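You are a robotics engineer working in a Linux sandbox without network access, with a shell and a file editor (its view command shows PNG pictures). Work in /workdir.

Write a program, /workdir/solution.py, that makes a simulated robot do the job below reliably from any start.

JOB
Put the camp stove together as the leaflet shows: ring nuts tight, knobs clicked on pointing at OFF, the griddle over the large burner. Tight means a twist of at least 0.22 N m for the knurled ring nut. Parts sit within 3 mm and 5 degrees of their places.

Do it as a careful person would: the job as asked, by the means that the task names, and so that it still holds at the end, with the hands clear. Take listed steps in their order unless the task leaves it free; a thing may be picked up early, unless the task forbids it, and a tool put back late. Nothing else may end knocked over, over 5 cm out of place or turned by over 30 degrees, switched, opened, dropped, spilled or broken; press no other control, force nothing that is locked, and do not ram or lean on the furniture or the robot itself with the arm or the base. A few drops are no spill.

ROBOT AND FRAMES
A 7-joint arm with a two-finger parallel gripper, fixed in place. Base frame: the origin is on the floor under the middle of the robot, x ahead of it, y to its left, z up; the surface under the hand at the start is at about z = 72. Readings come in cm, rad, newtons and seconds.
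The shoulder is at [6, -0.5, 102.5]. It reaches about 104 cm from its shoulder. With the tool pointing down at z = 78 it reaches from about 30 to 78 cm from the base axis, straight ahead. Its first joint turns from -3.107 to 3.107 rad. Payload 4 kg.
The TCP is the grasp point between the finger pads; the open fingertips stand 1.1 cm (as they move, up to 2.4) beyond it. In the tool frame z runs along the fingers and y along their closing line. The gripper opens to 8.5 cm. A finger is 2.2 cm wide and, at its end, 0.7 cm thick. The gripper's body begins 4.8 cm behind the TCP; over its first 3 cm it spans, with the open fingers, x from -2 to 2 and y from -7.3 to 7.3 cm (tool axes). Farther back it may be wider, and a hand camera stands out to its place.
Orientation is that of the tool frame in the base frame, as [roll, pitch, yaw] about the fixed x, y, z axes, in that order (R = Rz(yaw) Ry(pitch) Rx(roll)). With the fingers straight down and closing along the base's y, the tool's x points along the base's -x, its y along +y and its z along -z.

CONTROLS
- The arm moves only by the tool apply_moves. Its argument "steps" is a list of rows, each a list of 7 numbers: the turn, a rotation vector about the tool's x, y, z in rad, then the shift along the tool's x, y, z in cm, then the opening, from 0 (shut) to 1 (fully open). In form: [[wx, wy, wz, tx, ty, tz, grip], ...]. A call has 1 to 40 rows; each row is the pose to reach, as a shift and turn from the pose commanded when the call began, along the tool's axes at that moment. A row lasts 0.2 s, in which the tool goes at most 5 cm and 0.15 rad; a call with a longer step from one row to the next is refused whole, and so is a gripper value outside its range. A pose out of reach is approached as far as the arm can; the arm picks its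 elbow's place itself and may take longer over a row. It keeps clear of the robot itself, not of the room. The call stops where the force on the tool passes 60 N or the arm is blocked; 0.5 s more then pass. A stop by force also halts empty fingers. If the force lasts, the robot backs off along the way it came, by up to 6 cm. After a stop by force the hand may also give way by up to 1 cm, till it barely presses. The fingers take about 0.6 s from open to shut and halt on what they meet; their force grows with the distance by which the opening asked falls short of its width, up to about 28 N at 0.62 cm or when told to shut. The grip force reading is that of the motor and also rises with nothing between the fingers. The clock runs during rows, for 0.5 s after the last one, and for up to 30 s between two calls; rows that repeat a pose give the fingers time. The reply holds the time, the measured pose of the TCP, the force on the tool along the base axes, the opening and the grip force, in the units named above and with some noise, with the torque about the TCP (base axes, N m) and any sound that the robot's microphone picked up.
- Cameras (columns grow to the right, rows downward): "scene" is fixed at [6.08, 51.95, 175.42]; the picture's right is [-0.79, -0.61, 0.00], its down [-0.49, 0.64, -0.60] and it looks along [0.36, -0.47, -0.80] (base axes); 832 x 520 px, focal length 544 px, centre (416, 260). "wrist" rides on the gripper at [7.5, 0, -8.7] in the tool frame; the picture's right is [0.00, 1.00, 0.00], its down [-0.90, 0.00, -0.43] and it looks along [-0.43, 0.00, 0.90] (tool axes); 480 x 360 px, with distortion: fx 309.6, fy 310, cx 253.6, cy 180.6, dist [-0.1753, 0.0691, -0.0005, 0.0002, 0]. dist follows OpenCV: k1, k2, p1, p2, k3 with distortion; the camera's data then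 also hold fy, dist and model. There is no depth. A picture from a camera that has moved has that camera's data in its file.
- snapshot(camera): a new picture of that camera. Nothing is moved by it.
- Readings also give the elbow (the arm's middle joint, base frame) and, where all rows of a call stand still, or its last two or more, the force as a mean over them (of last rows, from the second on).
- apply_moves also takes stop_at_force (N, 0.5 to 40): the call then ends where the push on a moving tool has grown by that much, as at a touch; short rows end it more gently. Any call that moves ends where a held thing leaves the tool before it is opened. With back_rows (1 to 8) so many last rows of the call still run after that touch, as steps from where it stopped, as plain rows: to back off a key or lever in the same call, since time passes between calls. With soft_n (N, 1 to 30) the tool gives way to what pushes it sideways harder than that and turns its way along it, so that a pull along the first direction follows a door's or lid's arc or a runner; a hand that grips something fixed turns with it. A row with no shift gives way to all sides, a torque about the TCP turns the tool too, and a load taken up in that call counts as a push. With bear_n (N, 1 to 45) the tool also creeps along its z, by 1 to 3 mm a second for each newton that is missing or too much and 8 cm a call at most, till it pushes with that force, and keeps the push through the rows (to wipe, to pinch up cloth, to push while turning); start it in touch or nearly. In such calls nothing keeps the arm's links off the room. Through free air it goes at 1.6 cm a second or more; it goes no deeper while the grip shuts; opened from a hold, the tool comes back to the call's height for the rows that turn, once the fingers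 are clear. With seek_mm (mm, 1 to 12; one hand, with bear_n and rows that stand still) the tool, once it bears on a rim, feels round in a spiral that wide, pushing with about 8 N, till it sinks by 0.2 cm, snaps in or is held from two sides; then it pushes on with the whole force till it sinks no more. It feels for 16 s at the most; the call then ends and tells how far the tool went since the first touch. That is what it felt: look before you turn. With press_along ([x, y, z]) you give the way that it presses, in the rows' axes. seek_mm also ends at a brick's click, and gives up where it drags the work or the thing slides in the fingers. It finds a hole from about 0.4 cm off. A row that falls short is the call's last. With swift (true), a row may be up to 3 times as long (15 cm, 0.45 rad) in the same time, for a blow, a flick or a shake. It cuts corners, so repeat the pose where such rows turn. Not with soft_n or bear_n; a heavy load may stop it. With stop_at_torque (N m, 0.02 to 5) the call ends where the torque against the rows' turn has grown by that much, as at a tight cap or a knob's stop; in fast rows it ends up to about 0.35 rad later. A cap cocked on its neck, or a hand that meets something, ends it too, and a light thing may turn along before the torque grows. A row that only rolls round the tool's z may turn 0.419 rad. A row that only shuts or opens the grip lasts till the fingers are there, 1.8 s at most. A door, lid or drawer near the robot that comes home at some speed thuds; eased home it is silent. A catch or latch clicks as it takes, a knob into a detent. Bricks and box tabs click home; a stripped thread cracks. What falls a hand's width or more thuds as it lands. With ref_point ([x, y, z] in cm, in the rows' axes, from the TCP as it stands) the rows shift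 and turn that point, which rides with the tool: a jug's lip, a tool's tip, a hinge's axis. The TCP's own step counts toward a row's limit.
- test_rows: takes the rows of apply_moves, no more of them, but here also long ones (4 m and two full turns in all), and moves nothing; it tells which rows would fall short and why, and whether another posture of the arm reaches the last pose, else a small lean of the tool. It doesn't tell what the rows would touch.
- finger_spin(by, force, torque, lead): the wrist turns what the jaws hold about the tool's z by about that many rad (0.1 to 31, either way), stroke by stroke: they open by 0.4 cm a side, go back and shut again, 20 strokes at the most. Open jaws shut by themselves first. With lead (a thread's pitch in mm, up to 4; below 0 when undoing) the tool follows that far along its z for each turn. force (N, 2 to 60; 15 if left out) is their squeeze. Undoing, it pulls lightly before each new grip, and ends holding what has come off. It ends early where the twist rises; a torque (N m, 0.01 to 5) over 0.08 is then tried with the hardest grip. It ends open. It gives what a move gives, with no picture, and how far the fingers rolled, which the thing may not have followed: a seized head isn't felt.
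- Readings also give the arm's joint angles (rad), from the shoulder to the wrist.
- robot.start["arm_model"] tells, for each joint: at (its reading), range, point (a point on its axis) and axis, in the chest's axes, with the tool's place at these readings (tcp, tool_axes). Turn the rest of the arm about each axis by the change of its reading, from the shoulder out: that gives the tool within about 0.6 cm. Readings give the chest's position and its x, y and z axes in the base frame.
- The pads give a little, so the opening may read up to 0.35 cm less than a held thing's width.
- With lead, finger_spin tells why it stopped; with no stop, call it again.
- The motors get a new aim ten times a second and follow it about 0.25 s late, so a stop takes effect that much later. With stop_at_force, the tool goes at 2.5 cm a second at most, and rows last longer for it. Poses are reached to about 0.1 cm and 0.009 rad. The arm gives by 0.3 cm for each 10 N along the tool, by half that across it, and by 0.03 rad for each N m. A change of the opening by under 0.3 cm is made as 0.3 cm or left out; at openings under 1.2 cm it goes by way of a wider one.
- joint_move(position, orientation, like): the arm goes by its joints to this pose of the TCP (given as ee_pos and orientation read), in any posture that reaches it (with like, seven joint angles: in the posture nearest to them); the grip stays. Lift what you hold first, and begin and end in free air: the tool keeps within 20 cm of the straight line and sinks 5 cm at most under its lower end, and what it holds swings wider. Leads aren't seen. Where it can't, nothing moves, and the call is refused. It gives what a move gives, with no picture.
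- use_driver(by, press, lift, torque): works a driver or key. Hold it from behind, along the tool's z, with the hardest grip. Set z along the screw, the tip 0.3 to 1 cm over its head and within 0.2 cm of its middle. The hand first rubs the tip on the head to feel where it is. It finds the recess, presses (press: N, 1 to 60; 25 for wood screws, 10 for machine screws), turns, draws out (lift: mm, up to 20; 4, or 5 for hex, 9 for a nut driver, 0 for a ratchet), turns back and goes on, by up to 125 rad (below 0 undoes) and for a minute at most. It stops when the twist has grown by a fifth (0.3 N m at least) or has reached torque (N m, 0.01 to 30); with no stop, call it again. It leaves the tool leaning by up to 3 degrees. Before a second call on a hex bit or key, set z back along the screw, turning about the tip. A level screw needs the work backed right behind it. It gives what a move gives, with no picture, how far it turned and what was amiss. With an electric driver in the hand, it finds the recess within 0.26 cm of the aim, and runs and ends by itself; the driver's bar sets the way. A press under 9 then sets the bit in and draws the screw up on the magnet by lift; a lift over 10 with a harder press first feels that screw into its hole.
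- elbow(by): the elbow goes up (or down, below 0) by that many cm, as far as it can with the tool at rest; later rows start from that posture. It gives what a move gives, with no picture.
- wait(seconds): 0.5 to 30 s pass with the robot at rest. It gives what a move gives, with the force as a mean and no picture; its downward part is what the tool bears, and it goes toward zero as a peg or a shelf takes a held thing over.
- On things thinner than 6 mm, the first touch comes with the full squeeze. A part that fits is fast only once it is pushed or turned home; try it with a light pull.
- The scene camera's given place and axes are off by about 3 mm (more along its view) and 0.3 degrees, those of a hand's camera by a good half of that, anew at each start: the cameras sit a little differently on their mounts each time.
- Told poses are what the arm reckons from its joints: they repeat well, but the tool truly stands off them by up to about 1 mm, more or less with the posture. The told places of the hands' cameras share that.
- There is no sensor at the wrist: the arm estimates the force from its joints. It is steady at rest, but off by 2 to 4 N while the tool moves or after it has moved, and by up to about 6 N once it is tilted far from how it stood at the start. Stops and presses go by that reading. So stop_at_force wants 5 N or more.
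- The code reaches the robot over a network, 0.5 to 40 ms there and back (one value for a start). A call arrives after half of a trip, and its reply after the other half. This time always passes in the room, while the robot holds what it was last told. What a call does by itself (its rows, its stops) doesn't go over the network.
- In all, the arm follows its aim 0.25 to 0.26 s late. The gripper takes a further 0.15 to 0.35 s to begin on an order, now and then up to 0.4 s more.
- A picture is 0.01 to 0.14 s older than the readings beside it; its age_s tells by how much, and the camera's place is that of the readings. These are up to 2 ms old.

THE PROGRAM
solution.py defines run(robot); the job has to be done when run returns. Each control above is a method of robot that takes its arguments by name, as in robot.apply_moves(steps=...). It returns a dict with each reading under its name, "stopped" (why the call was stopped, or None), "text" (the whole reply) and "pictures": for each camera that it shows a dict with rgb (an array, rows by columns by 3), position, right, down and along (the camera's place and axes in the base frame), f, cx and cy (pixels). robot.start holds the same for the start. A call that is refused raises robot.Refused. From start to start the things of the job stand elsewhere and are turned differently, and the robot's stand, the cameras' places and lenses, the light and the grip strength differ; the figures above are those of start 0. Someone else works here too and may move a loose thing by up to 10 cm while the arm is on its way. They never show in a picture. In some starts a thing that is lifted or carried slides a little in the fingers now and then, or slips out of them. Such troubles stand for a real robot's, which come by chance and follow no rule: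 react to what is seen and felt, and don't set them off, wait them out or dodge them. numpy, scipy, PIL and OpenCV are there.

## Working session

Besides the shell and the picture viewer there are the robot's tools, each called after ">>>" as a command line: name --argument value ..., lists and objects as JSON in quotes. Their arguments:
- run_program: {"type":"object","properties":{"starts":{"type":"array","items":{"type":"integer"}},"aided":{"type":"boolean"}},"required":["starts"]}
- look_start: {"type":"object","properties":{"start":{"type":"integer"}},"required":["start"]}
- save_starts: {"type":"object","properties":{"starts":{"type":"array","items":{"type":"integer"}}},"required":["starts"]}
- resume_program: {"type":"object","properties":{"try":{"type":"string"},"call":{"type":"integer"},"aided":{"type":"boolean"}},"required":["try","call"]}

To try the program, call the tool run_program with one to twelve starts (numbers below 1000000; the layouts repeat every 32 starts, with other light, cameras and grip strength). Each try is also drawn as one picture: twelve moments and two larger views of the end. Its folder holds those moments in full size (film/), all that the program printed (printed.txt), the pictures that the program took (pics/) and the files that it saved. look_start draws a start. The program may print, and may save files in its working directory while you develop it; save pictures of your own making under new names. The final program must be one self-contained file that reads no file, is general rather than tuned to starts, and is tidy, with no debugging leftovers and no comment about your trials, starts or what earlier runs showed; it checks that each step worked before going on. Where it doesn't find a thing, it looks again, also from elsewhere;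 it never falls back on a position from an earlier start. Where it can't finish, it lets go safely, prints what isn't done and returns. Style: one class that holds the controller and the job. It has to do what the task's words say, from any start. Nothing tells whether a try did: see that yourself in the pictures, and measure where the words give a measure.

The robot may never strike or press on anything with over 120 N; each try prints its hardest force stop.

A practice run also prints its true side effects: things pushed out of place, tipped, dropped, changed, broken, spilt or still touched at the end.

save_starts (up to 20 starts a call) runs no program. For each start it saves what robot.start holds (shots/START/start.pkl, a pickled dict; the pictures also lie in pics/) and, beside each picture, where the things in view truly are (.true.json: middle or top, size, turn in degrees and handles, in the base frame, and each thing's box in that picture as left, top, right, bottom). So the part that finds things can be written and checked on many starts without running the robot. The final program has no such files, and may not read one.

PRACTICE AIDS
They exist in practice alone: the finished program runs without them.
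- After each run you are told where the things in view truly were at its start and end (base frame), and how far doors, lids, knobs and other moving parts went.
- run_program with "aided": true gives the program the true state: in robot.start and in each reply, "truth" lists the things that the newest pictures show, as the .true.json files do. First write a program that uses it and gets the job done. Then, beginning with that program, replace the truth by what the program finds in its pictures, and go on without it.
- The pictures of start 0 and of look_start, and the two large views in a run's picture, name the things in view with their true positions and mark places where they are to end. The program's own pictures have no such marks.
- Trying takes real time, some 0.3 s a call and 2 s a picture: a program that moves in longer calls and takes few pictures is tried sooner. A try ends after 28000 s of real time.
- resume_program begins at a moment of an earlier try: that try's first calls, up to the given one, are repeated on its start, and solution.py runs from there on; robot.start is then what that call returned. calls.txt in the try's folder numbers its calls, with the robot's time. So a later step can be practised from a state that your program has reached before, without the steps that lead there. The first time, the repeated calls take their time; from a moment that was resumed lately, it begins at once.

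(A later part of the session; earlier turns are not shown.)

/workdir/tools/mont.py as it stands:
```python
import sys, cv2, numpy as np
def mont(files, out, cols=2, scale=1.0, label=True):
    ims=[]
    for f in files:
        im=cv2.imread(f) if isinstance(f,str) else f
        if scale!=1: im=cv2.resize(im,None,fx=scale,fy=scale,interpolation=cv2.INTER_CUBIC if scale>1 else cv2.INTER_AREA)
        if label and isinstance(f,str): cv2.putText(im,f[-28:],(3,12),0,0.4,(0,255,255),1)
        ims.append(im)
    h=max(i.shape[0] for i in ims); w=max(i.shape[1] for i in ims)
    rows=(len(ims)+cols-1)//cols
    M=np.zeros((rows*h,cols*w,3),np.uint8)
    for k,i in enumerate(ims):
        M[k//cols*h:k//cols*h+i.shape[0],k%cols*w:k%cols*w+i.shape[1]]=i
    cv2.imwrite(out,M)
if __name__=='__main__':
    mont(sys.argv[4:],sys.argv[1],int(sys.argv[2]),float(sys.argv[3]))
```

```bash
cd /workdir; cat tools/build.py tools/dbg.py tools/h.py tools/v.py tools/t10.py; ls runs runs/010* runs/010*/* | head -60
```

```text
"""build.py [final | dbg | resume RUN STEP]"""
import sys, glob, pickle, base64
src=''.join(open(f).read() for f in sorted(glob.glob('/workdir/src/[0-8]*.py')))
mode=sys.argv[1] if len(sys.argv)>1 else 'dbg'
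if mode!='final':
    dbg=open('/workdir/tools/dbg.py').read()
    if mode=='resume':
        n,state=pickle.load(open(f'/workdir/runs/{sys.argv[2]}/meta.pkl','rb'))['step'+sys.argv[3]]
        dbg=dbg.replace('_RESUME = None',f'_RESUME = ({n}, {base64.b64encode(state)!r})'); print('resume at call',n)
    src+=dbg
compile(src,'solution.py','exec')
open('/workdir/solution.py','w').write(src)


# ================================================================== PRACTICE WRAPPER (not in the final file)
import pickle as _pk, time as _tm, io as _io, sys as _sys, base64 as _b64, traceback as _tb
np.set_printoptions(precision=2, suppress=True, linewidth=200)
_KINDS = {k.name: k for k in ROUND_KINDS + [SHORT_SHIELD, LONG_SHIELD]}
_G = SimpleNamespace(n=0, t=0.0, meta={}, job=None, truth=[], stack=[], fits=[])
_RESUME = None
class _P(_pk.Pickler):
    def persistent_id(self, o):
        return o.name if isinstance(o, SimpleNamespace) and any(o is k for k in _KINDS.values()) else None
class _U(_pk.Unpickler):
    def persistent_load(self, n): return _KINDS[n]
def _strip(p): return SimpleNamespace(**{k: v for k, v in vars(p).items() if k != 'views'})
def _state(j):
    d = {k: v for k, v in vars(j).items() if k not in ('robot', 'steps')}
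    d['shields'] = [_strip(p) for p in d['shields']]
    b = _io.BytesIO(); _P(b).dump(d); return b.getvalue()
def _log(*a): print(f'[{_G.n:4d} {_G.t:6.1f}]', *a)
def _d(a, b):
    m = inverse(a) @ b
    return f'{m[:3,3]} {np.degrees(rotvec_of(m)).round(1)}'
class _Robot:
    def __init__(s, r): s.r = r; s.start = r.start; s.Refused = r.Refused
    def __getattr__(s, name):
        f = getattr(s.r, name)
        def call(**kw):
            try: r = f(**kw)
            except s.r.Refused as e:
                _log('REFUSED', name, str(e)[:200]); raise
            _G.n += 1; _G.t = r.get('time', _G.t)
            if name == 'snapshot':
                j = _G.job; _G.truth = r.get('truth') or []
                _G.meta[_G.n] = dict(tool=j.tool, width=j.width, mount=j.mount, where='/'.join(_G.stack), truth=_G.truth, state=_state(j) if j.leaflet is not None else None)
            else:
                st = r.get('stopped')
                if st and 'as much as was asked' not in st: _log('STOP', name, st[:260], 'w', r.get('width'), 'F', r.get('ft_force'))
                if r.get('heard'): _log('HEARD', r['heard'], '/'.join(_G.stack))
                if any('out of reach' in k for k in r): _log('OUT OF REACH', '/'.join(_G.stack), r['ee_pos'], r['joint angles'])
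                if name == 'finger_spin': _log('spin', r.get('fingers rolled'), r['ee_pos'], r['torque'])
            return r
        return call
def _true(kind, pose):
    key = {'ring nut': 'nut', 'griddle': 'griddle'}.get(kind.name, kind.name)
    c = [t for t in _G.truth if key in t['name']]
    if not c: return ''
    t = min(c, key=lambda t: np.hypot(*(np.array(t['centre'][:2]) - pose[:2, 3])))
    return f"TRUE d{np.array(t['centre'])-carry(pose, UP*kind.height/2)} tilt {t['tilt']} yaw {t['yaw']}/{math.degrees(yaw_of(pose)):.0f}"
_fit = fit
def fit(views, outline, pose, *a, **k):
    f = _fit(views, outline, pose, *a, **k); f.start = pose; _G.fits.append(f); return f
def _fs(f): return f'm{f.match:.2f} s{f.seen:.2f} {_d(f.start, f.pose)}'
def _wrap(name, after=None):
    f = getattr(StoveAssembler, name, None)
    if f is None: return
    def g(self, *a, **k):
        _G.stack.append(name); n0 = len(_G.fits); t0 = _tm.process_time()
        before = SimpleNamespace(held=None if self.held is None else self.held.pose, arg=getattr(a[0], 'pose', None) if a else None)
        try: r = f(self, *a, **k)
        except RuntimeError as e:
            if not getattr(e, 'told', 0): _log('MISHAP in', '/'.join(_G.stack), ':', e, '|', [_fs(x) for x in _G.fits[n0:][-2:]]); e.told = 1
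            raise
        finally: _G.stack.pop()
        if after: after(self, a, r, _G.fits[n0:], before, _tm.process_time() - t0)
        return r
    setattr(StoveAssembler, name, g)
def _pol(p): v = to_polar(p); return f'r{v[0]:.0f} az{math.degrees(v[1]):.0f} roll{v[3]:.2f} lean{np.degrees(v[4:]).round()}'
def _survey(j, a, r, F, b, dt):
    _log('survey cpu %.0f' % dt, 'stove', j.stove[:3, 3], round(math.degrees(yaw_of(j.stove)), 1), 'mount', _d(np.eye(4), j.mount), 'rack', j.rack[:2, 3], round(math.degrees(yaw_of(j.rack))), 'leaflet', j.leaflet[:2, 3], round(math.degrees(yaw_of(j.leaflet))))
    L = j.loose_parts(); print('   ', len(L), [(p.kind.name, *p.pose[:2, 3].round(1).tolist()) for p in L])
_wrap('survey', _survey)
_wrap('find_furniture', lambda j, a, r, F, b, dt: _log('furniture', round(max(f.match for f in F[:8]), 2), round(max(f.match for f in F[8:]), 2)))
_wrap('calibrate', lambda j, a, r, F, b, dt: _log('calibrate', [round(f.match, 2) for f in F[-3:]]))
_wrap('plan', lambda j, a, r, F, b, dt: _log('  plan', _pol(a[0].pose @ r.pose), 'room %.2f' % clearance(a[0].pose @ r.pose, hand_spheres(r.opening), j.solids([a[0]])), 'cpu %.1f' % dt))
_wrap('confirm', lambda j, a, r, F, b, dt: _log('  confirm', f'm{F[0].match:.2f} s{F[0].seen:.2f}', _d(b.arg, a[0].pose), _true(a[0].kind, a[0].pose)))
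_wrap('measure_shield', lambda j, a, r, F, b, dt: _log('  shield', _fs(F[-1]), _d(b.arg, r.pose), _true(r.kind, r.pose)))
_wrap('pick', lambda j, a, r, F, b, dt: _log('  picked w', j.width, _fs(F[-1]), 'vs plan', _d(j.held.grasp.held, j.held.pose)))
_wrap('check_hold', lambda j, a, r, F, b, dt: _log('  hold', 'SLID' if j.held.pose is not b.held else '', ' | '.join(_fs(f) for f in F), _true(j.held.kind, j.tool @ j.held.pose)))
_wrap('follow_stove', lambda j, a, r, F, b, dt: _log('  follow', _pol(j.tool), ' | '.join(_fs(f) for f in F[-2:])))
_wrap('press_down', lambda j, a, r, F, b, dt: _log('  press', a[1], 'gap %.2f' % r[0], 'xy', (j.tool - a[0])[:2, 3], 'stopped' if r[1]['stopped'] else 'no stop', r[1]['ft_force']))
_wrap('check_seat', lambda j, a, r, F, b, dt: _log('  seat', ' | '.join(_fs(f) for f in F[-3:]), _true(a[0].kind, a[1])))
for _n in ('put_on', 'tighten', 'recover', 'find', 'look_at', 'sweep', 'set_down', 'find_stray', 'refind_stove', 'unwind'): _wrap(_n)
_fit_part = StoveAssembler.fit_part
def _fp(self, step):
    _log('STEP', len(self.fitted), step.kind.name)
    _G.meta[f'step{len(self.fitted)}'] = (_G.n, _state(self)); _pk.dump(_G.meta, open('meta.pkl', 'wb'))
    return _fit_part(self, step)
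StoveAssembler.fit_part = _fp
def run(robot):
    j = _G.job = StoveAssembler(_Robot(robot))
    if _RESUME:
        _G.n = _RESUME[0]; vars(j).update(_U(_io.BytesIO(_b64.b64decode(_RESUME[1]))).load())
        j.survey = lambda: None
        global leaflet_steps
        rest = leaflet_steps()[len(j.fitted):]; leaflet_steps = lambda: rest
    try: j.run()
    except Exception: _log('CRASH'); _tb.print_exc(file=_sys.stdout)
    _log('END fitted', len(j.fitted), 'cpu %.0f' % _tm.process_time())
    _pk.dump(_G.meta, open('meta.pkl', 'wb'))
import sys, glob, pickle, json, time
sys.path.insert(0,'/workdir/tools')
exec(''.join(open(f).read() for f in sorted(glob.glob('/workdir/src/[0-8]*.py'))))
from mont import mont
np.set_printoptions(precision=2,suppress=True,linewidth=170)
def rec(run,n): return pickle.load(open(glob.glob(f'{run}/v_{n:03d}_*.pkl')[0],'rb'))
def loadv(run,n,mount=np.eye(4)):
    r=rec(run,n); v=make_view(r['pic'],mount); v.r=r; v.raw=r['pic']['rgb']
    v.tool=shift(*r['p']); v.tool[:3,:3]=r['R']
    if 'dist' in r['pic']:
        for h in finger_hulls(r['width']): blank_out(v,carry(v.tool,h))
    return v
def truth(s): return json.load(open(f'/workdir/shots/{s%32}/pics/000_scene.true.json'))['things']
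def show(v,items=(),scale=2,mask=False,texts=()):
    im=cv2.resize(v.raw[...,::-1],None,fx=scale,fy=scale,interpolation=cv2.INTER_CUBIC)
    if mask:
        m=cv2.resize(v.clear,None,fx=scale,fy=scale)<.5; im[m,0]=200
    for o in items:
        vis=((v.pose[:3,3]-o[:,:3])*o[:,6:]).sum(1)>0
        for u in (project(v,o[vis,:3])+.5)*scale-.5:
            if np.all(np.abs(u)<1e4): cv2.circle(im,(int(u[0]*16),int(u[1]*16)),12,(255,0,255),-1,cv2.LINE_AA,4)
    for p,t in texts:
        u=project(v,p)*scale; cv2.putText(im,t,(int(u[0]),int(u[1])),0,.45,(0,255,255),1)
    return im
import io as _io, functools, os
KINDS={k.name:k for k in ROUND_KINDS+[SHORT_SHIELD,LONG_SHIELD]}
class _U(pickle.Unpickler):
    def persistent_load(self,n): return KINDS[n]
@functools.lru_cache(None)
def metas(run):
    m=pickle.load(open(f'/workdir/runs/{run}/meta.pkl','rb'))
    keys=sorted(k for k in m if isinstance(k,int))
    fs=sorted((f for f in glob.glob(f'/workdir/runs/{run}/pics/*.png') if not os.path.basename(f).startswith('000_')),key=lambda f:int(os.path.basename(f).split('_')[0]))
    for k,f in zip(keys,fs[-len(keys):]): m[k]['file']=f
    return {k:m[k] for k in keys}
class Fake:
    start=dict(ee_pos=[43,0,110],orientation=[PI,0,0],width=8.5,**{'joint angles':[0]*7})
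def load(run,n,mount=None):
    m=metas(run)[n]; pic=json.load(open(m['file'][:-3]+'json')); pic['rgb']=cv2.imread(m['file'])[...,::-1]
    wrist='dist' in pic
    v=make_view(pic,(m['mount'] if mount is None else mount) if wrist else np.eye(4)); v.raw=pic['rgb']; v.tool=m['tool']; v.m=m; v.n=n; v.pic=pic
    if wrist:
        for h in finger_hulls(m['width']): blank_out(v,carry(v.tool,h))
    v.job=StoveAssembler(Fake())
    if m['state']: vars(v.job).update(_U(_io.BytesIO(m['state'])).load())
    return v
def label(im,t):
    im=np.ascontiguousarray(im); cv2.putText(im,t,(4,16),0,.55,(0,255,255),1); return im
# v.py cols scale run:n ...   shows pictures with the model drawn in
exec(open('/workdir/tools/h.py').read())
ims=[]
for a in sys.argv[3:]:
    run,ns=a.split(':')
    for n in ns.split(','):
        v=load(run,int(n)); j=v.job; items=[]
        if os.environ.get('O','1')=='1':
            items=[placed(p.pose,p.kind.outline) for p in j.loose_parts()+j.shields]
            if j.held is not None: items.append(placed(v.tool@j.held.pose,j.held.kind.outline))
        ims.append(label(show(v,items,float(sys.argv[2])),f"{run[4:]} {n} {v.m['where']}"))
mont(ims,'/workdir/tmp/a.png',int(sys.argv[1]),1)
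# offline feasibility over all layouts, from the true places
exec(open('tools/h.py').read())
def world(s):
    T=truth(s); j=StoveAssembler(Fake()); b=T[0]
    j.stove=standing(*b['centre'][:2],77,math.radians(b['yaw']))@shift(y=-.6)
    j.leaflet=shift(300,300,72)
    for t in T[1:]:
        k=[k for k in KINDS.values() if k.name in t['name']][0]
        yaw=math.radians(t['yaw']+{SUPPORT.name:45,GRIDDLE.name:90,KNOB.name:90}.get(k.name,0))
        p=SimpleNamespace(kind=k,pose=standing(*t['centre'][:2],73 if k.family=='shield' else 72,yaw),weight=1.)
        (j.shields if k.family=='shield' else j.sightings).append(p)
        if k is LONG_SHIELD: L=p.pose
    S=[p for p in j.shields if p.kind is SHORT_SHIELD][0]
    if (inverse(L)@S.pose)[1,3]>0: L=L@turn(z=PI)
    j.rack=L@shift(0,-2.2,-1)
    return j
if __name__=='__main__':
  for s in (map(int,sys.argv[1:]) if sys.argv[1:] else range(32)):
    j=world(s)
    for st in leaflet_steps():
        c=[p for p in j.loose_parts()+j.shields if p.kind is st.kind]
        if c:
            p=c[0]
            try:
                g=j.plan(p,st); P=p.pose@g.pose; v=to_polar(P)
                poses,costs=j.placings(st,j.stove@st.seat,g.held,g.opening)
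                c0=pose_costs(P[None],g.opening,j.solids([p]))[0]
                if c0>.9 or costs.min()>.9 or g.cost>1.3: print(s,st.kind.name,'r%.0f roll %.1f'%(v[0],v[3]),np.degrees(v[4:]).round(),'cost grasp %.1f pick %.1f place %.1f'%(g.cost,c0,costs.min()))
            except RuntimeError as e: print(s,'FAIL',e,p.pose[:2,3], (inverse(j.rack)@p.pose)[:2,3])
            j.forget(p) if p.kind.family!='shield' else None; j.shields=[q for q in j.shields if q is not p]
        j.fitted.append(SimpleNamespace(kind=st.kind,pose=j.stove@st.seat@turn(z=st.yaws[0])))
runs/010_start0/calls.txt
runs/010_start0/film.png
runs/010_start0/meta.pkl
runs/010_start0/printed.txt
runs/010_start0/solution.py
runs/010_start12/calls.txt
runs/010_start12/film.png
runs/010_start12/meta.pkl
runs/010_start12/printed.txt
runs/010_start12/solution.py
runs/010_start19/calls.txt
runs/010_start19/film.png
runs/010_start19/meta.pkl
runs/010_start19/printed.txt
runs/010_start19/solution.py
runs/010_start25/calls.txt
runs/010_start25/film.png
runs/010_start25/meta.pkl
runs/010_start25/printed.txt
runs/010_start25/solution.py
runs/010_start4/calls.txt
runs/010_start4/film.png
runs/010_start4/meta.pkl
runs/010_start4/printed.txt
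runs/010_start4/solution.py

runs:
002_start1
004_start3
005_start3
006_start3
007_start3
008_start3
009_start0
009_start1
009_start10
009_start13
009_start16
009_start19
009_start20
009_start28
009_start30
009_start4
009_start5
009_start9
010_start0
010_start12
010_start19
010_start25
010_start4

runs/010_start0:
calls.txt
film
film.png
meta.pkl
pics
printed.txt
solution.py
```

View /workdir/start0/pics/000_scene.png

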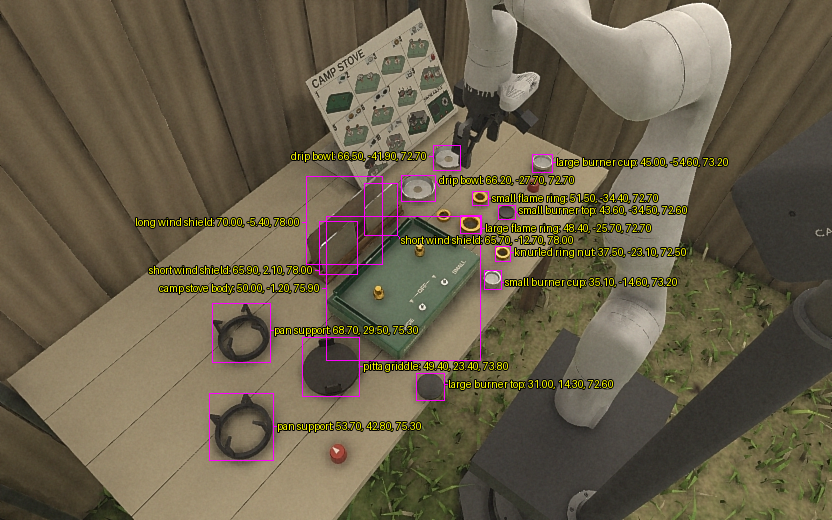

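```bash
cd /workdir; cut -c1-260 runs/010_start4/printed.txt | head -50; echo ......; cut -c1-260 runs/010_start4/printed.txt | tail -25; head -c 1500 runs/010_start4/calls.txt
```

```text
[  27   40.9] furniture 0.56 0.75
[  39   66.1] calibrate [0.74, 0.89, 0.89]
[  39   66.1] survey cpu 19 stove [41.86 41.86 77.1 ] -44.9 mount [-0.08  0.17 -0.14] [ 0.1  0.2 -0. ] rack [52.95 55.59] -44 leaflet [90.64 34.63] -47
    15 [('small burner top', 66.8, 34.4), ('large flame ring', 55.8, 9.6), ('griddle', 26.7, 66.1), ('large burner top', 12.3, 72.1), ('small flame ring', 57.7, 20.7), ('knob', 12.6, 53.3), ('knob', 64.0, 7.0), ('ring nut', 49.6, 19.6), ('drip bowl', 76.1, 1.3
[  39   66.1] STEP 0 drip bowl
[  39   66.1]   plan r66 az3 roll0.99 lean[-23.   0.] room 3.18 cpu 0.1
[  41   84.0]   confirm m0.80 s0.96 [-0.06  0.09  0.  ] [0. 0. 0.] TRUE d[-0.16 -0.1   0.  ] tilt 0 yaw 97.0/0
[  41   84.0]   plan r67 az4 roll0.71 lean[-23.  -0.] room 3.81 cpu 0.1
[  43   85.8]   confirm m0.81 s0.95 [-0.03  0.02  0.  ] [0. 0. 0.] TRUE d[-0.13 -0.12  0.  ] tilt 0 yaw 97.0/0
[  43   85.8]   plan r67 az4 roll0.71 lean[-23.  -0.] room 3.78 cpu 0.1
[  45   87.8]   confirm m0.76 s0.82 [ 0.01 -0.05  0.  ] [0. 0. 0.] TRUE d[-0.14 -0.08  0.  ] tilt 0 yaw 97.0/0
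[  50   93.4]   picked w 0.36 m0.74 s0.65 [-0.02 -0.    0.01] [-0.4 -0.1  0. ] vs plan [ 0.04 -0.03 -0.  ] [-0.5  0.  -0.1]
[  52   97.4]   hold  m0.69 s0.66 [-0.    0.01 -0.01] [0.  0.1 0.1] | m0.79 s0.64 [-0.01  0.02 -0.1 ] [0.6 0.6 0. ] TRUE d[ 0.01 -0.04 -0.02] tilt 1 yaw 157.0/60
[  52   97.4]   follow r51 az57 roll0.84 lean[-23.  -0.] m0.78 s0.43 [ 0.02  0.03 -0.  ] [0. 0. 0.] | m0.92 s1.00 [-0.02 -0.01  0.  ] [0. 0. 0.]
[  54   99.6]   hold  m0.65 s0.66 [ 0.01  0.01 -0.  ] [0.2 0.2 0. ] | m0.76 s0.65 [ 0.02  0.01 -0.11] [0.7 0.8 0. ] TRUE d[-0.02 -0.02 -0.08] tilt 2 yaw 157.0/60
[  55  104.2]   press 6.0 gap -0.12 xy [0.07 0.03] stopped [1.9, -0.2, 1.1]
[  58  107.1]   seat m0.78 s0.89 [ 0.08 -0.    0.  ] [-0.1 -0.3  0. ] TRUE d[ 0.11 -0.01 -0.1 ] tilt 0 yaw 157.0/60
[  58  107.1] STEP 1 drip bowl
[  58  107.1]   plan r75 az18 roll0.73 lean[-23.  -0.] room 5.00 cpu 0.1
[  61  111.2]   confirm m0.74 s0.94 [-0.    0.08  0.  ] [0. 0. 0.] TRUE d[-0.11 -0.05  0.  ] tilt 0 yaw 5.0/0
[  61  111.2]   plan r75 az18 roll0.73 lean[-23.   0.] room 5.00 cpu 0.1
[  63  113.1] MISHAP in pick/confirm : the drip bowl is not where it was | ['m0.08 s0.80 [-0.08  0.02  0.  ] [0. 0. 0.]']
[  74  129.2]   plan r81 az16 roll1.29 lean[-23.   0.] room 5.00 cpu 0.0
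[  76  139.5]   confirm m0.77 s0.94 [ 0.03 -0.02  0.  ] [0. 0. 0.] TRUE d[-0.14 -0.12  0.  ] tilt 0 yaw 5.0/0
[  76  139.5]   plan r81 az16 roll1.29 lean[-23.   0.] room 5.00 cpu 0.1
[  78  141.3]   confirm m0.73 s0.83 [-0.1   0.03  0.  ] [0. 0. 0.] TRUE d[-0.04 -0.15  0.  ] tilt 0 yaw 5.0/0
[  83  147.6]   picked w 0.41 m0.73 s0.64 [0.14 0.04 0.01] [-0.6 -0.7  0. ] vs plan [ 0.15 -0.03  0.03] [-0.7 -0.8  0.1]
[  85  150.8]   hold SLID m0.43 s0.65 [ 0.03 -0.01  0.01] [-0.1 -0.1 -0.3] | m0.78 s0.66 [ 0.03 -0.   -0.18] [ 0.6 -0.3 -0. ] TRUE d[-0.21 -0.03  0.12] tilt 1 yaw -8.0/-15
[  85  150.8]   follow r51 az44 roll0.54 lean[-22.  -1.] m0.75 s0.40 [-0.03  0.01  0.  ] [0. 0. 0.] | m0.91 s1.00 [-0.06 -0.    0.  ] [0. 0. 0.]
[  87  152.4]   hold  m0.77 s0.66 [-0.    0.   -0.01] [-0.1  0.1  0.1] | m0.83 s0.66 [ 0.02 -0.01 -0.16] [0.5 0.3 0. ] TRUE d[-0.17 -0.03  0.14] tilt 1 yaw -9.0/-15
[  88  156.7]   press 6.0 gap -0.30 xy [ 0.05 -0.03] no stop [3.1, -2.1, 4.8]
[  91  160.3]   seat m0.76 s0.88 [-0.09  0.02 -0.  ] [-0.2 -0.6 -0. ] TRUE d[-0.08 -0.09 -0.1 ] tilt 0 yaw -9.0/-15
[  91  160.3] STEP 2 ring nut
[  91  160.3]   plan r48 az24 roll0.89 lean[-0.  0.] room 1.78 cpu 0.2
[  93  162.6]   confirm m0.85 s1.00 [-0.08  0.02  0.  ] [0. 0. 0.] TRUE d[-0.04 -0.03 -0.05] tilt 0 yaw 78.0/0
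[  93  162.6]   plan r48 az24 roll0.89 lean[-0.  0.] room 1.75 cpu 0.2
[  95  165.6]   confirm m0.79 s1.00 [-0.   -0.01  0.  ] [0. 0. 0.] TRUE d[-0.04 -0.02 -0.05] tilt 0 yaw 78.0/0
[ 100  172.5]   picked w 3.4 m0.80 s0.85 [ 0.03 -0.03  0.01] [-0.1  0.1  0. ] vs plan [ 0.02 -0.08 -0.02] [-0.2  0.   0.2]
[ 102  175.7]   hold  m0.78 s0.85 [-0.01 -0.   -0.01] [ 0.  -0.1  0. ] | m0.85 s0.85 [ 0.07 -0.01 -0.16] [-0.   1.2  0. ] TRUE d[-0.08 -0.01  0.02] tilt 0 yaw 93.0/15
[ 102  175.7]   follow r56 az56 roll0.60 lean[ 0. -0.] m0.54 s0.52 [ 0.07 -0.15 -0.01] [0.  0.  0.1] | m0.78 s1.00 [ 0.04 -0.05  0.  ] [0. 0. 0.]
[ 104  177.1]   hold  m0.71 s0.85 [-0.02  0.   -0.02] [-0. -0. -0.] | m0.75 s0.85 [ 0.02  0.   -0.08] [ 0.1 -0.3 -0. ] TRUE d[-0.01  0.    0.07] tilt 0 yaw 93.0/15
[ 105  179.7]   press 6.0 gap 0.79 xy [-0.02 -0.01] stopped [3.0, -0.8, 1.4]
[ 108  247.2] spin 16.005 [37.78, 48.04, 80.75] [0.17, -0.04, 0.01]
[ 109  308.1] spin 13.09 [37.72, 47.94, 80.47] [0.11, 0.25, 0.0]
[ 110  362.6] STOP finger_spin the twist at the wrist rose to the torque asked for w 5.0 F [1.6, -0.3, 0.6]
[ 110  362.6] spin 8.744 [37.68, 48.04, 80.34] [0.15, 0.17, 0.02]
[ 112  364.3]   seat m0.82 s1.00 [ 0.02  0.1  -0.07] [-0.5 -0.1 -0. ] TRUE d[-0.1   0.06 -0.15] tilt 0 yaw 79.0/15
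[ 112  364.3] STEP 3 ring nut
[ 112  364.3]   plan r61 az28 roll-1.02 lean[-0.  0.] room 3.02 cpu 0.2
[ 114  367.0]   confirm m0.75 s1.00 [-0.08  0.03  0.  ] [0. 0. 0.] TRUE d[-21.75  19.13   5.25] tilt 0 yaw 79.0/0
......
[ 216  682.4]   press 6.0 gap -0.06 xy [-0.02 -0.03] stopped [1.1, -1.0, 1.5]
[ 219  685.2]   seat m0.76 s1.00 [ 0.03  0.03 -0.1 ] [ 0.4  0.2 -0. ] TRUE d[ 0.03 -0.05 -0.13] tilt 1 yaw 60.0/-30
[ 219  685.2] STEP 9 small burner top
[ 219  685.2]   plan r70 az30 roll0.27 lean[-0.  0.] room 2.65 cpu 0.1
[ 221  687.9]   confirm m0.64 s1.00 [ 0.03 -0.05  0.  ] [0. 0. 0.] TRUE d[-0.01 -0.03 -0.05] tilt 0 yaw 146.0/0
[ 221  687.9]   plan r70 az30 roll0.27 lean[-0.  0.] room 2.68 cpu 0.1
[ 223  690.0]   confirm m0.61 s1.00 [-0.04 -0.01  0.  ] [0. 0. 0.] TRUE d[ 0.03 -0.01 -0.05] tilt 0 yaw 146.0/0
[ 228  696.3]   picked w 3.92 m0.53 s0.72 [ 0.   -0.01 -0.  ] [ 0.  -0.1 -0. ] vs plan [-0.   -0.   -0.01] [-0.  -0.2  0.1]
[ 230  699.1]   hold SLID m0.69 s0.67 [-0.01  0.   -0.  ] [-0.1  0.  -0. ] | m0.90 s0.72 [ 0.02  0.   -0.08] [-0.1  1.8 -0. ] TRUE d[0.11 0.1  0.22] tilt 1 yaw 161.0/15
[ 230  699.1]   follow r55 az42 roll0.32 lean[0. 0.] m0.61 s0.53 [0.02 0.02 0.  ] [ 0.   0.  -0.5] | m0.88 s1.00 [-0.07  0.14  0.  ] [0. 0. 0.]
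[ 232  700.7]   hold  m0.54 s0.72 [-0.  0.  0.] [-0.  0. -0.] | m0.65 s0.72 [ 0.03  0.   -0.02] [-0.   0.3 -0. ] TRUE d[0.03 0.05 0.23] tilt 1 yaw 161.0/15
[ 233  703.7]   press 6.0 gap -0.25 xy [-0.11 -0.13] stopped [0.8, -1.6, 0.9]
[ 236  706.6]   seat m0.67 s1.00 [ 0.01  0.05 -0.04] [-0.   0.1  0. ] TRUE d[-0.06  0.   -0.13] tilt 1 yaw 161.0/15
[ 236  706.6] STEP 10 pan support
[ 236  706.6]   plan r87 az64 roll-0.41 lean[ -0. -35.] room 4.27 cpu 0.0
[ 239  710.1]   confirm m0.55 s1.00 [-0.04 -0.16  0.  ] [ 0.   0.  -0.1] TRUE d[-0.06 -0.14  0.  ] tilt 0 yaw 85.0/40
[ 239  710.1]   plan r87 az64 roll-0.41 lean[ -0. -35.] room 4.13 cpu 0.0
[ 241  712.2] MISHAP in pick/confirm : the pan support is not where it was | ['m0.44 s0.86 [0.03 0.03 0.  ] [0.  0.  0.1]', 'm0.54 s0.92 [0.   0.04 0.  ] [0.  0.  0.1]']
[ 242  713.9] MISHAP in pick/plan : there is no way to take the pan support | []
[ 243  715.8] MISHAP in pick/plan : there is no way to take the pan support | []
[ 244  717.6] MISHAP in pick/plan : there is no way to take the pan support | []
[ 245  719.3] MISHAP in pick/plan : there is no way to take the pan support | []
[ 246  721.0] MISHAP in pick/plan : there is no way to take the pan support | []
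Stopped, because there is no way to take the pan support. Not fitted: pan support, pan support, knob, knob, griddle, short wind shield, short wind shield, long wind shield
[ 248  723.5] END fitted 10 cpu 38
1 1.6 s apply_moves
2 9.8 s joint_move
3 13.1 s apply_moves
4 13.1 s snapshot
5 14.9 s apply_moves
6 14.9 s snapshot
7 16.6 s apply_moves
8 16.6 s snapshot
9 18.3 s apply_moves
10 18.3 s snapshot
11 20.1 s apply_moves
12 20.1 s snapshot
13 21.8 s apply_moves
14 21.8 s snapshot
15 23.6 s apply_moves
16 23.6 s snapshot
17 30.0 s apply_moves
18 30.0 s snapshot
19 32.3 s apply_moves
20 32.3 s snapshot
21 34.7 s apply_moves
22 34.7 s snapshot
23 37.8 s apply_moves
24 37.8 s snapshot
25 40.9 s apply_moves
26 40.9 s snapshot
27 43.1 s snapshot
28 48.3 s apply_moves
29 48.3 s snapshot
30 52.3 s apply_moves
31 52.3 s snapshot
32 55.4 s apply_moves
33 55.4 s snapshot
34 59.8 s apply_moves
35 59.8 s snapshot
36 63.1 s apply_moves
37 63.1 s snapshot
38 66.1 s apply_moves
39 66.1 s snapshot
40 84.0 s apply_moves
41 84.0 s snapshot
42 85.8 s apply_moves
43 85.9 s snapshot
44 87.8 s apply_moves
45 87.8 s snapshot
46 88.6 s apply_moves
47 90.7 s apply_moves
48 91.8 s apply_moves
49 91.8 s snapshot
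50 93.4 s apply_moves
51 97.4 s apply_moves
52 97.4 s snapshot
53 99.6 s apply_moves
54 99.6 s snapshot
55 104.2 s apply_moves
56 105.3 s apply_moves
57 107.1 s apply_moves
58 107.1 s snapshot
59 110.5 s apply_moves
60 111.2 s apply_moves
61 111.3 s snapshot
62 113.1 s apply_moves
63 113.1 s snapshot
64 114.8 s apply_moves
65 119.4 s apply_moves
66 119.4 s snapshot
67 121.8 s apply_moves
68 121.8 s snapshot
69 124.1 s apply_moves
70 124.1 s snapshot
71 126.5 s apply_moves
72 126.5 s snapshot
73 129
```

```bash
cd /workdir; for s in 12 19 25; do echo == $s; grep -n -E "STOP|MISHAP|HEARD|CRASH|END|Stopped" runs/010_start$s/printed.txt | cut -c1-330; done; cat tools/t9.py
```

```text
== 12
13:[  54   94.2] STOP apply_moves stopped in row 4: the held thing left the tool; the commanded pose is now the measured one w 0.0 F [-0.3, 0.4, 0.2]
14:[  54   94.2] MISHAP in put_on : a move was stopped: stopped in row 4: the held thing left the tool; the commanded pose is now the measured one | []
15:[  54   94.2] CRASH
53:[  54   94.2] END fitted 0 cpu 20
== 19
17:[  56   97.3] MISHAP in pick/plan : there is no way to take the drip bowl | []
18:[  57   99.1] MISHAP in pick/plan : there is no way to take the drip bowl | []
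19:[  58  100.9] MISHAP in pick/plan : there is no way to take the drip bowl | []
20:[  59  102.7] MISHAP in pick/plan : there is no way to take the drip bowl | []
21:[  60  104.5] MISHAP in pick/plan : there is no way to take the drip bowl | []
22:[  61  106.3] MISHAP in pick/plan : there is no way to take the drip bowl | []
23:Stopped, because there is no way to take the drip bowl. Not fitted: drip bowl, ring nut, ring nut, large burner cup, small burner cup, large flame ring, small flame ring, large burner top, small burner top, pan support, pan support, knob, knob, griddle, short wind shield, short wind shield, long wind shield
24:[  63  108.8] END fitted 1 cpu 20
== 25
41:[  96  335.2] STOP finger_spin the twist at the wrist rose to the torque asked for w 4.96 F [0.4, -1.5, -0.3]
56:[ 118  548.0] STOP finger_spin the twist at the wrist rose to the torque asked for w 4.92 F [0.1, -2.0, -0.4]
76:[ 147  585.1] STOP apply_moves stopped in row 5: the held thing left the tool; the commanded pose is now the measured one w 0.92 F [1.9, -0.7, -0.1]
77:[ 147  585.1] MISHAP in put_on : a move was stopped: stopped in row 5: the held thing left the tool; the commanded pose is now the measured one | []
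78:[ 147  585.1] CRASH
116:[ 147  585.1] END fitted 5 cpu 27
# offline: survey data of run 009 -> sightings and plans for all steps
exec(open('tools/h.py').read())
cal=pickle.load(open('tmp/cal.pkl','rb'))
class Fake:
    start=dict(ee_pos=[43,0,110],orientation=[PI,0,0],width=8.5,**{'joint angles':[0]*7})
for s in map(int,sys.argv[1:]):
    run=f'runs/009_start{s}'; t0=time.time()
    M,stove=cal[s]
    vs=[loadv(run,n,M) for n in range(1,8)]
    j=StoveAssembler(Fake()); j.stove=stove; j.table,_=find_table(make_mosaic(vs),stove)
    Fake.snapshot=lambda self,camera: {'pictures':{'scene':rec(run,8)['pic']}}
    j.find_furniture(vs)
    for v in vs: j.note_parts(v)
    L=j.loose_parts(); T=truth(s)
    out=[]
    for p in L:
        t=min(T,key=lambda t:np.hypot(*(t['centre'][:2]-p.pose[:2,3])))
        d=np.hypot(*(t['centre'][:2]-p.pose[:2,3]))
        if p.kind not in (KNOB,NUT) and (d>.6 or p.kind.name not in t['name']): out.append((p.kind.name,p.pose[:2,3],round(p.weight,2),t['name'],round(d,1)))
    print(s,len(L),'odd',out,'t',round(time.time()-t0))
    for st in leaflet_steps():
        c=[p for p in j.loose_parts()+j.shields if p.kind is st.kind]
        if not c: print('   missing',st.kind.name); continue
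        p=c[0]; t0=time.time()
        try:
            g=j.plan(p,st); P=p.pose@g.pose; v=to_polar(P)
            poses,costs=j.placings(st,j.stove@st.seat,g.held,g.opening)
            c0=pose_costs(P[None],g.opening,j.solids([p]))[0]
            if c0>1 or costs.min()>1 or g.cost>.8 or time.time()-t0>1.5: print('  ',st.kind.name,'r%.0f roll %.1f'%(v[0],v[3]),np.degrees(v[4:]).round(),'cost %.1f %.1f'%(c0,costs.min()),'t %.1f'%(time.time()-t0))
        except RuntimeError as e: print('   FAIL',e,p.pose[:2,3])
        j.forget(p); j.shields=[q for q in j.shields if q is not p]
        j.fitted.append(SimpleNamespace(kind=st.kind,pose=j.stove@st.seat@turn(z=st.yaws[0])))
```

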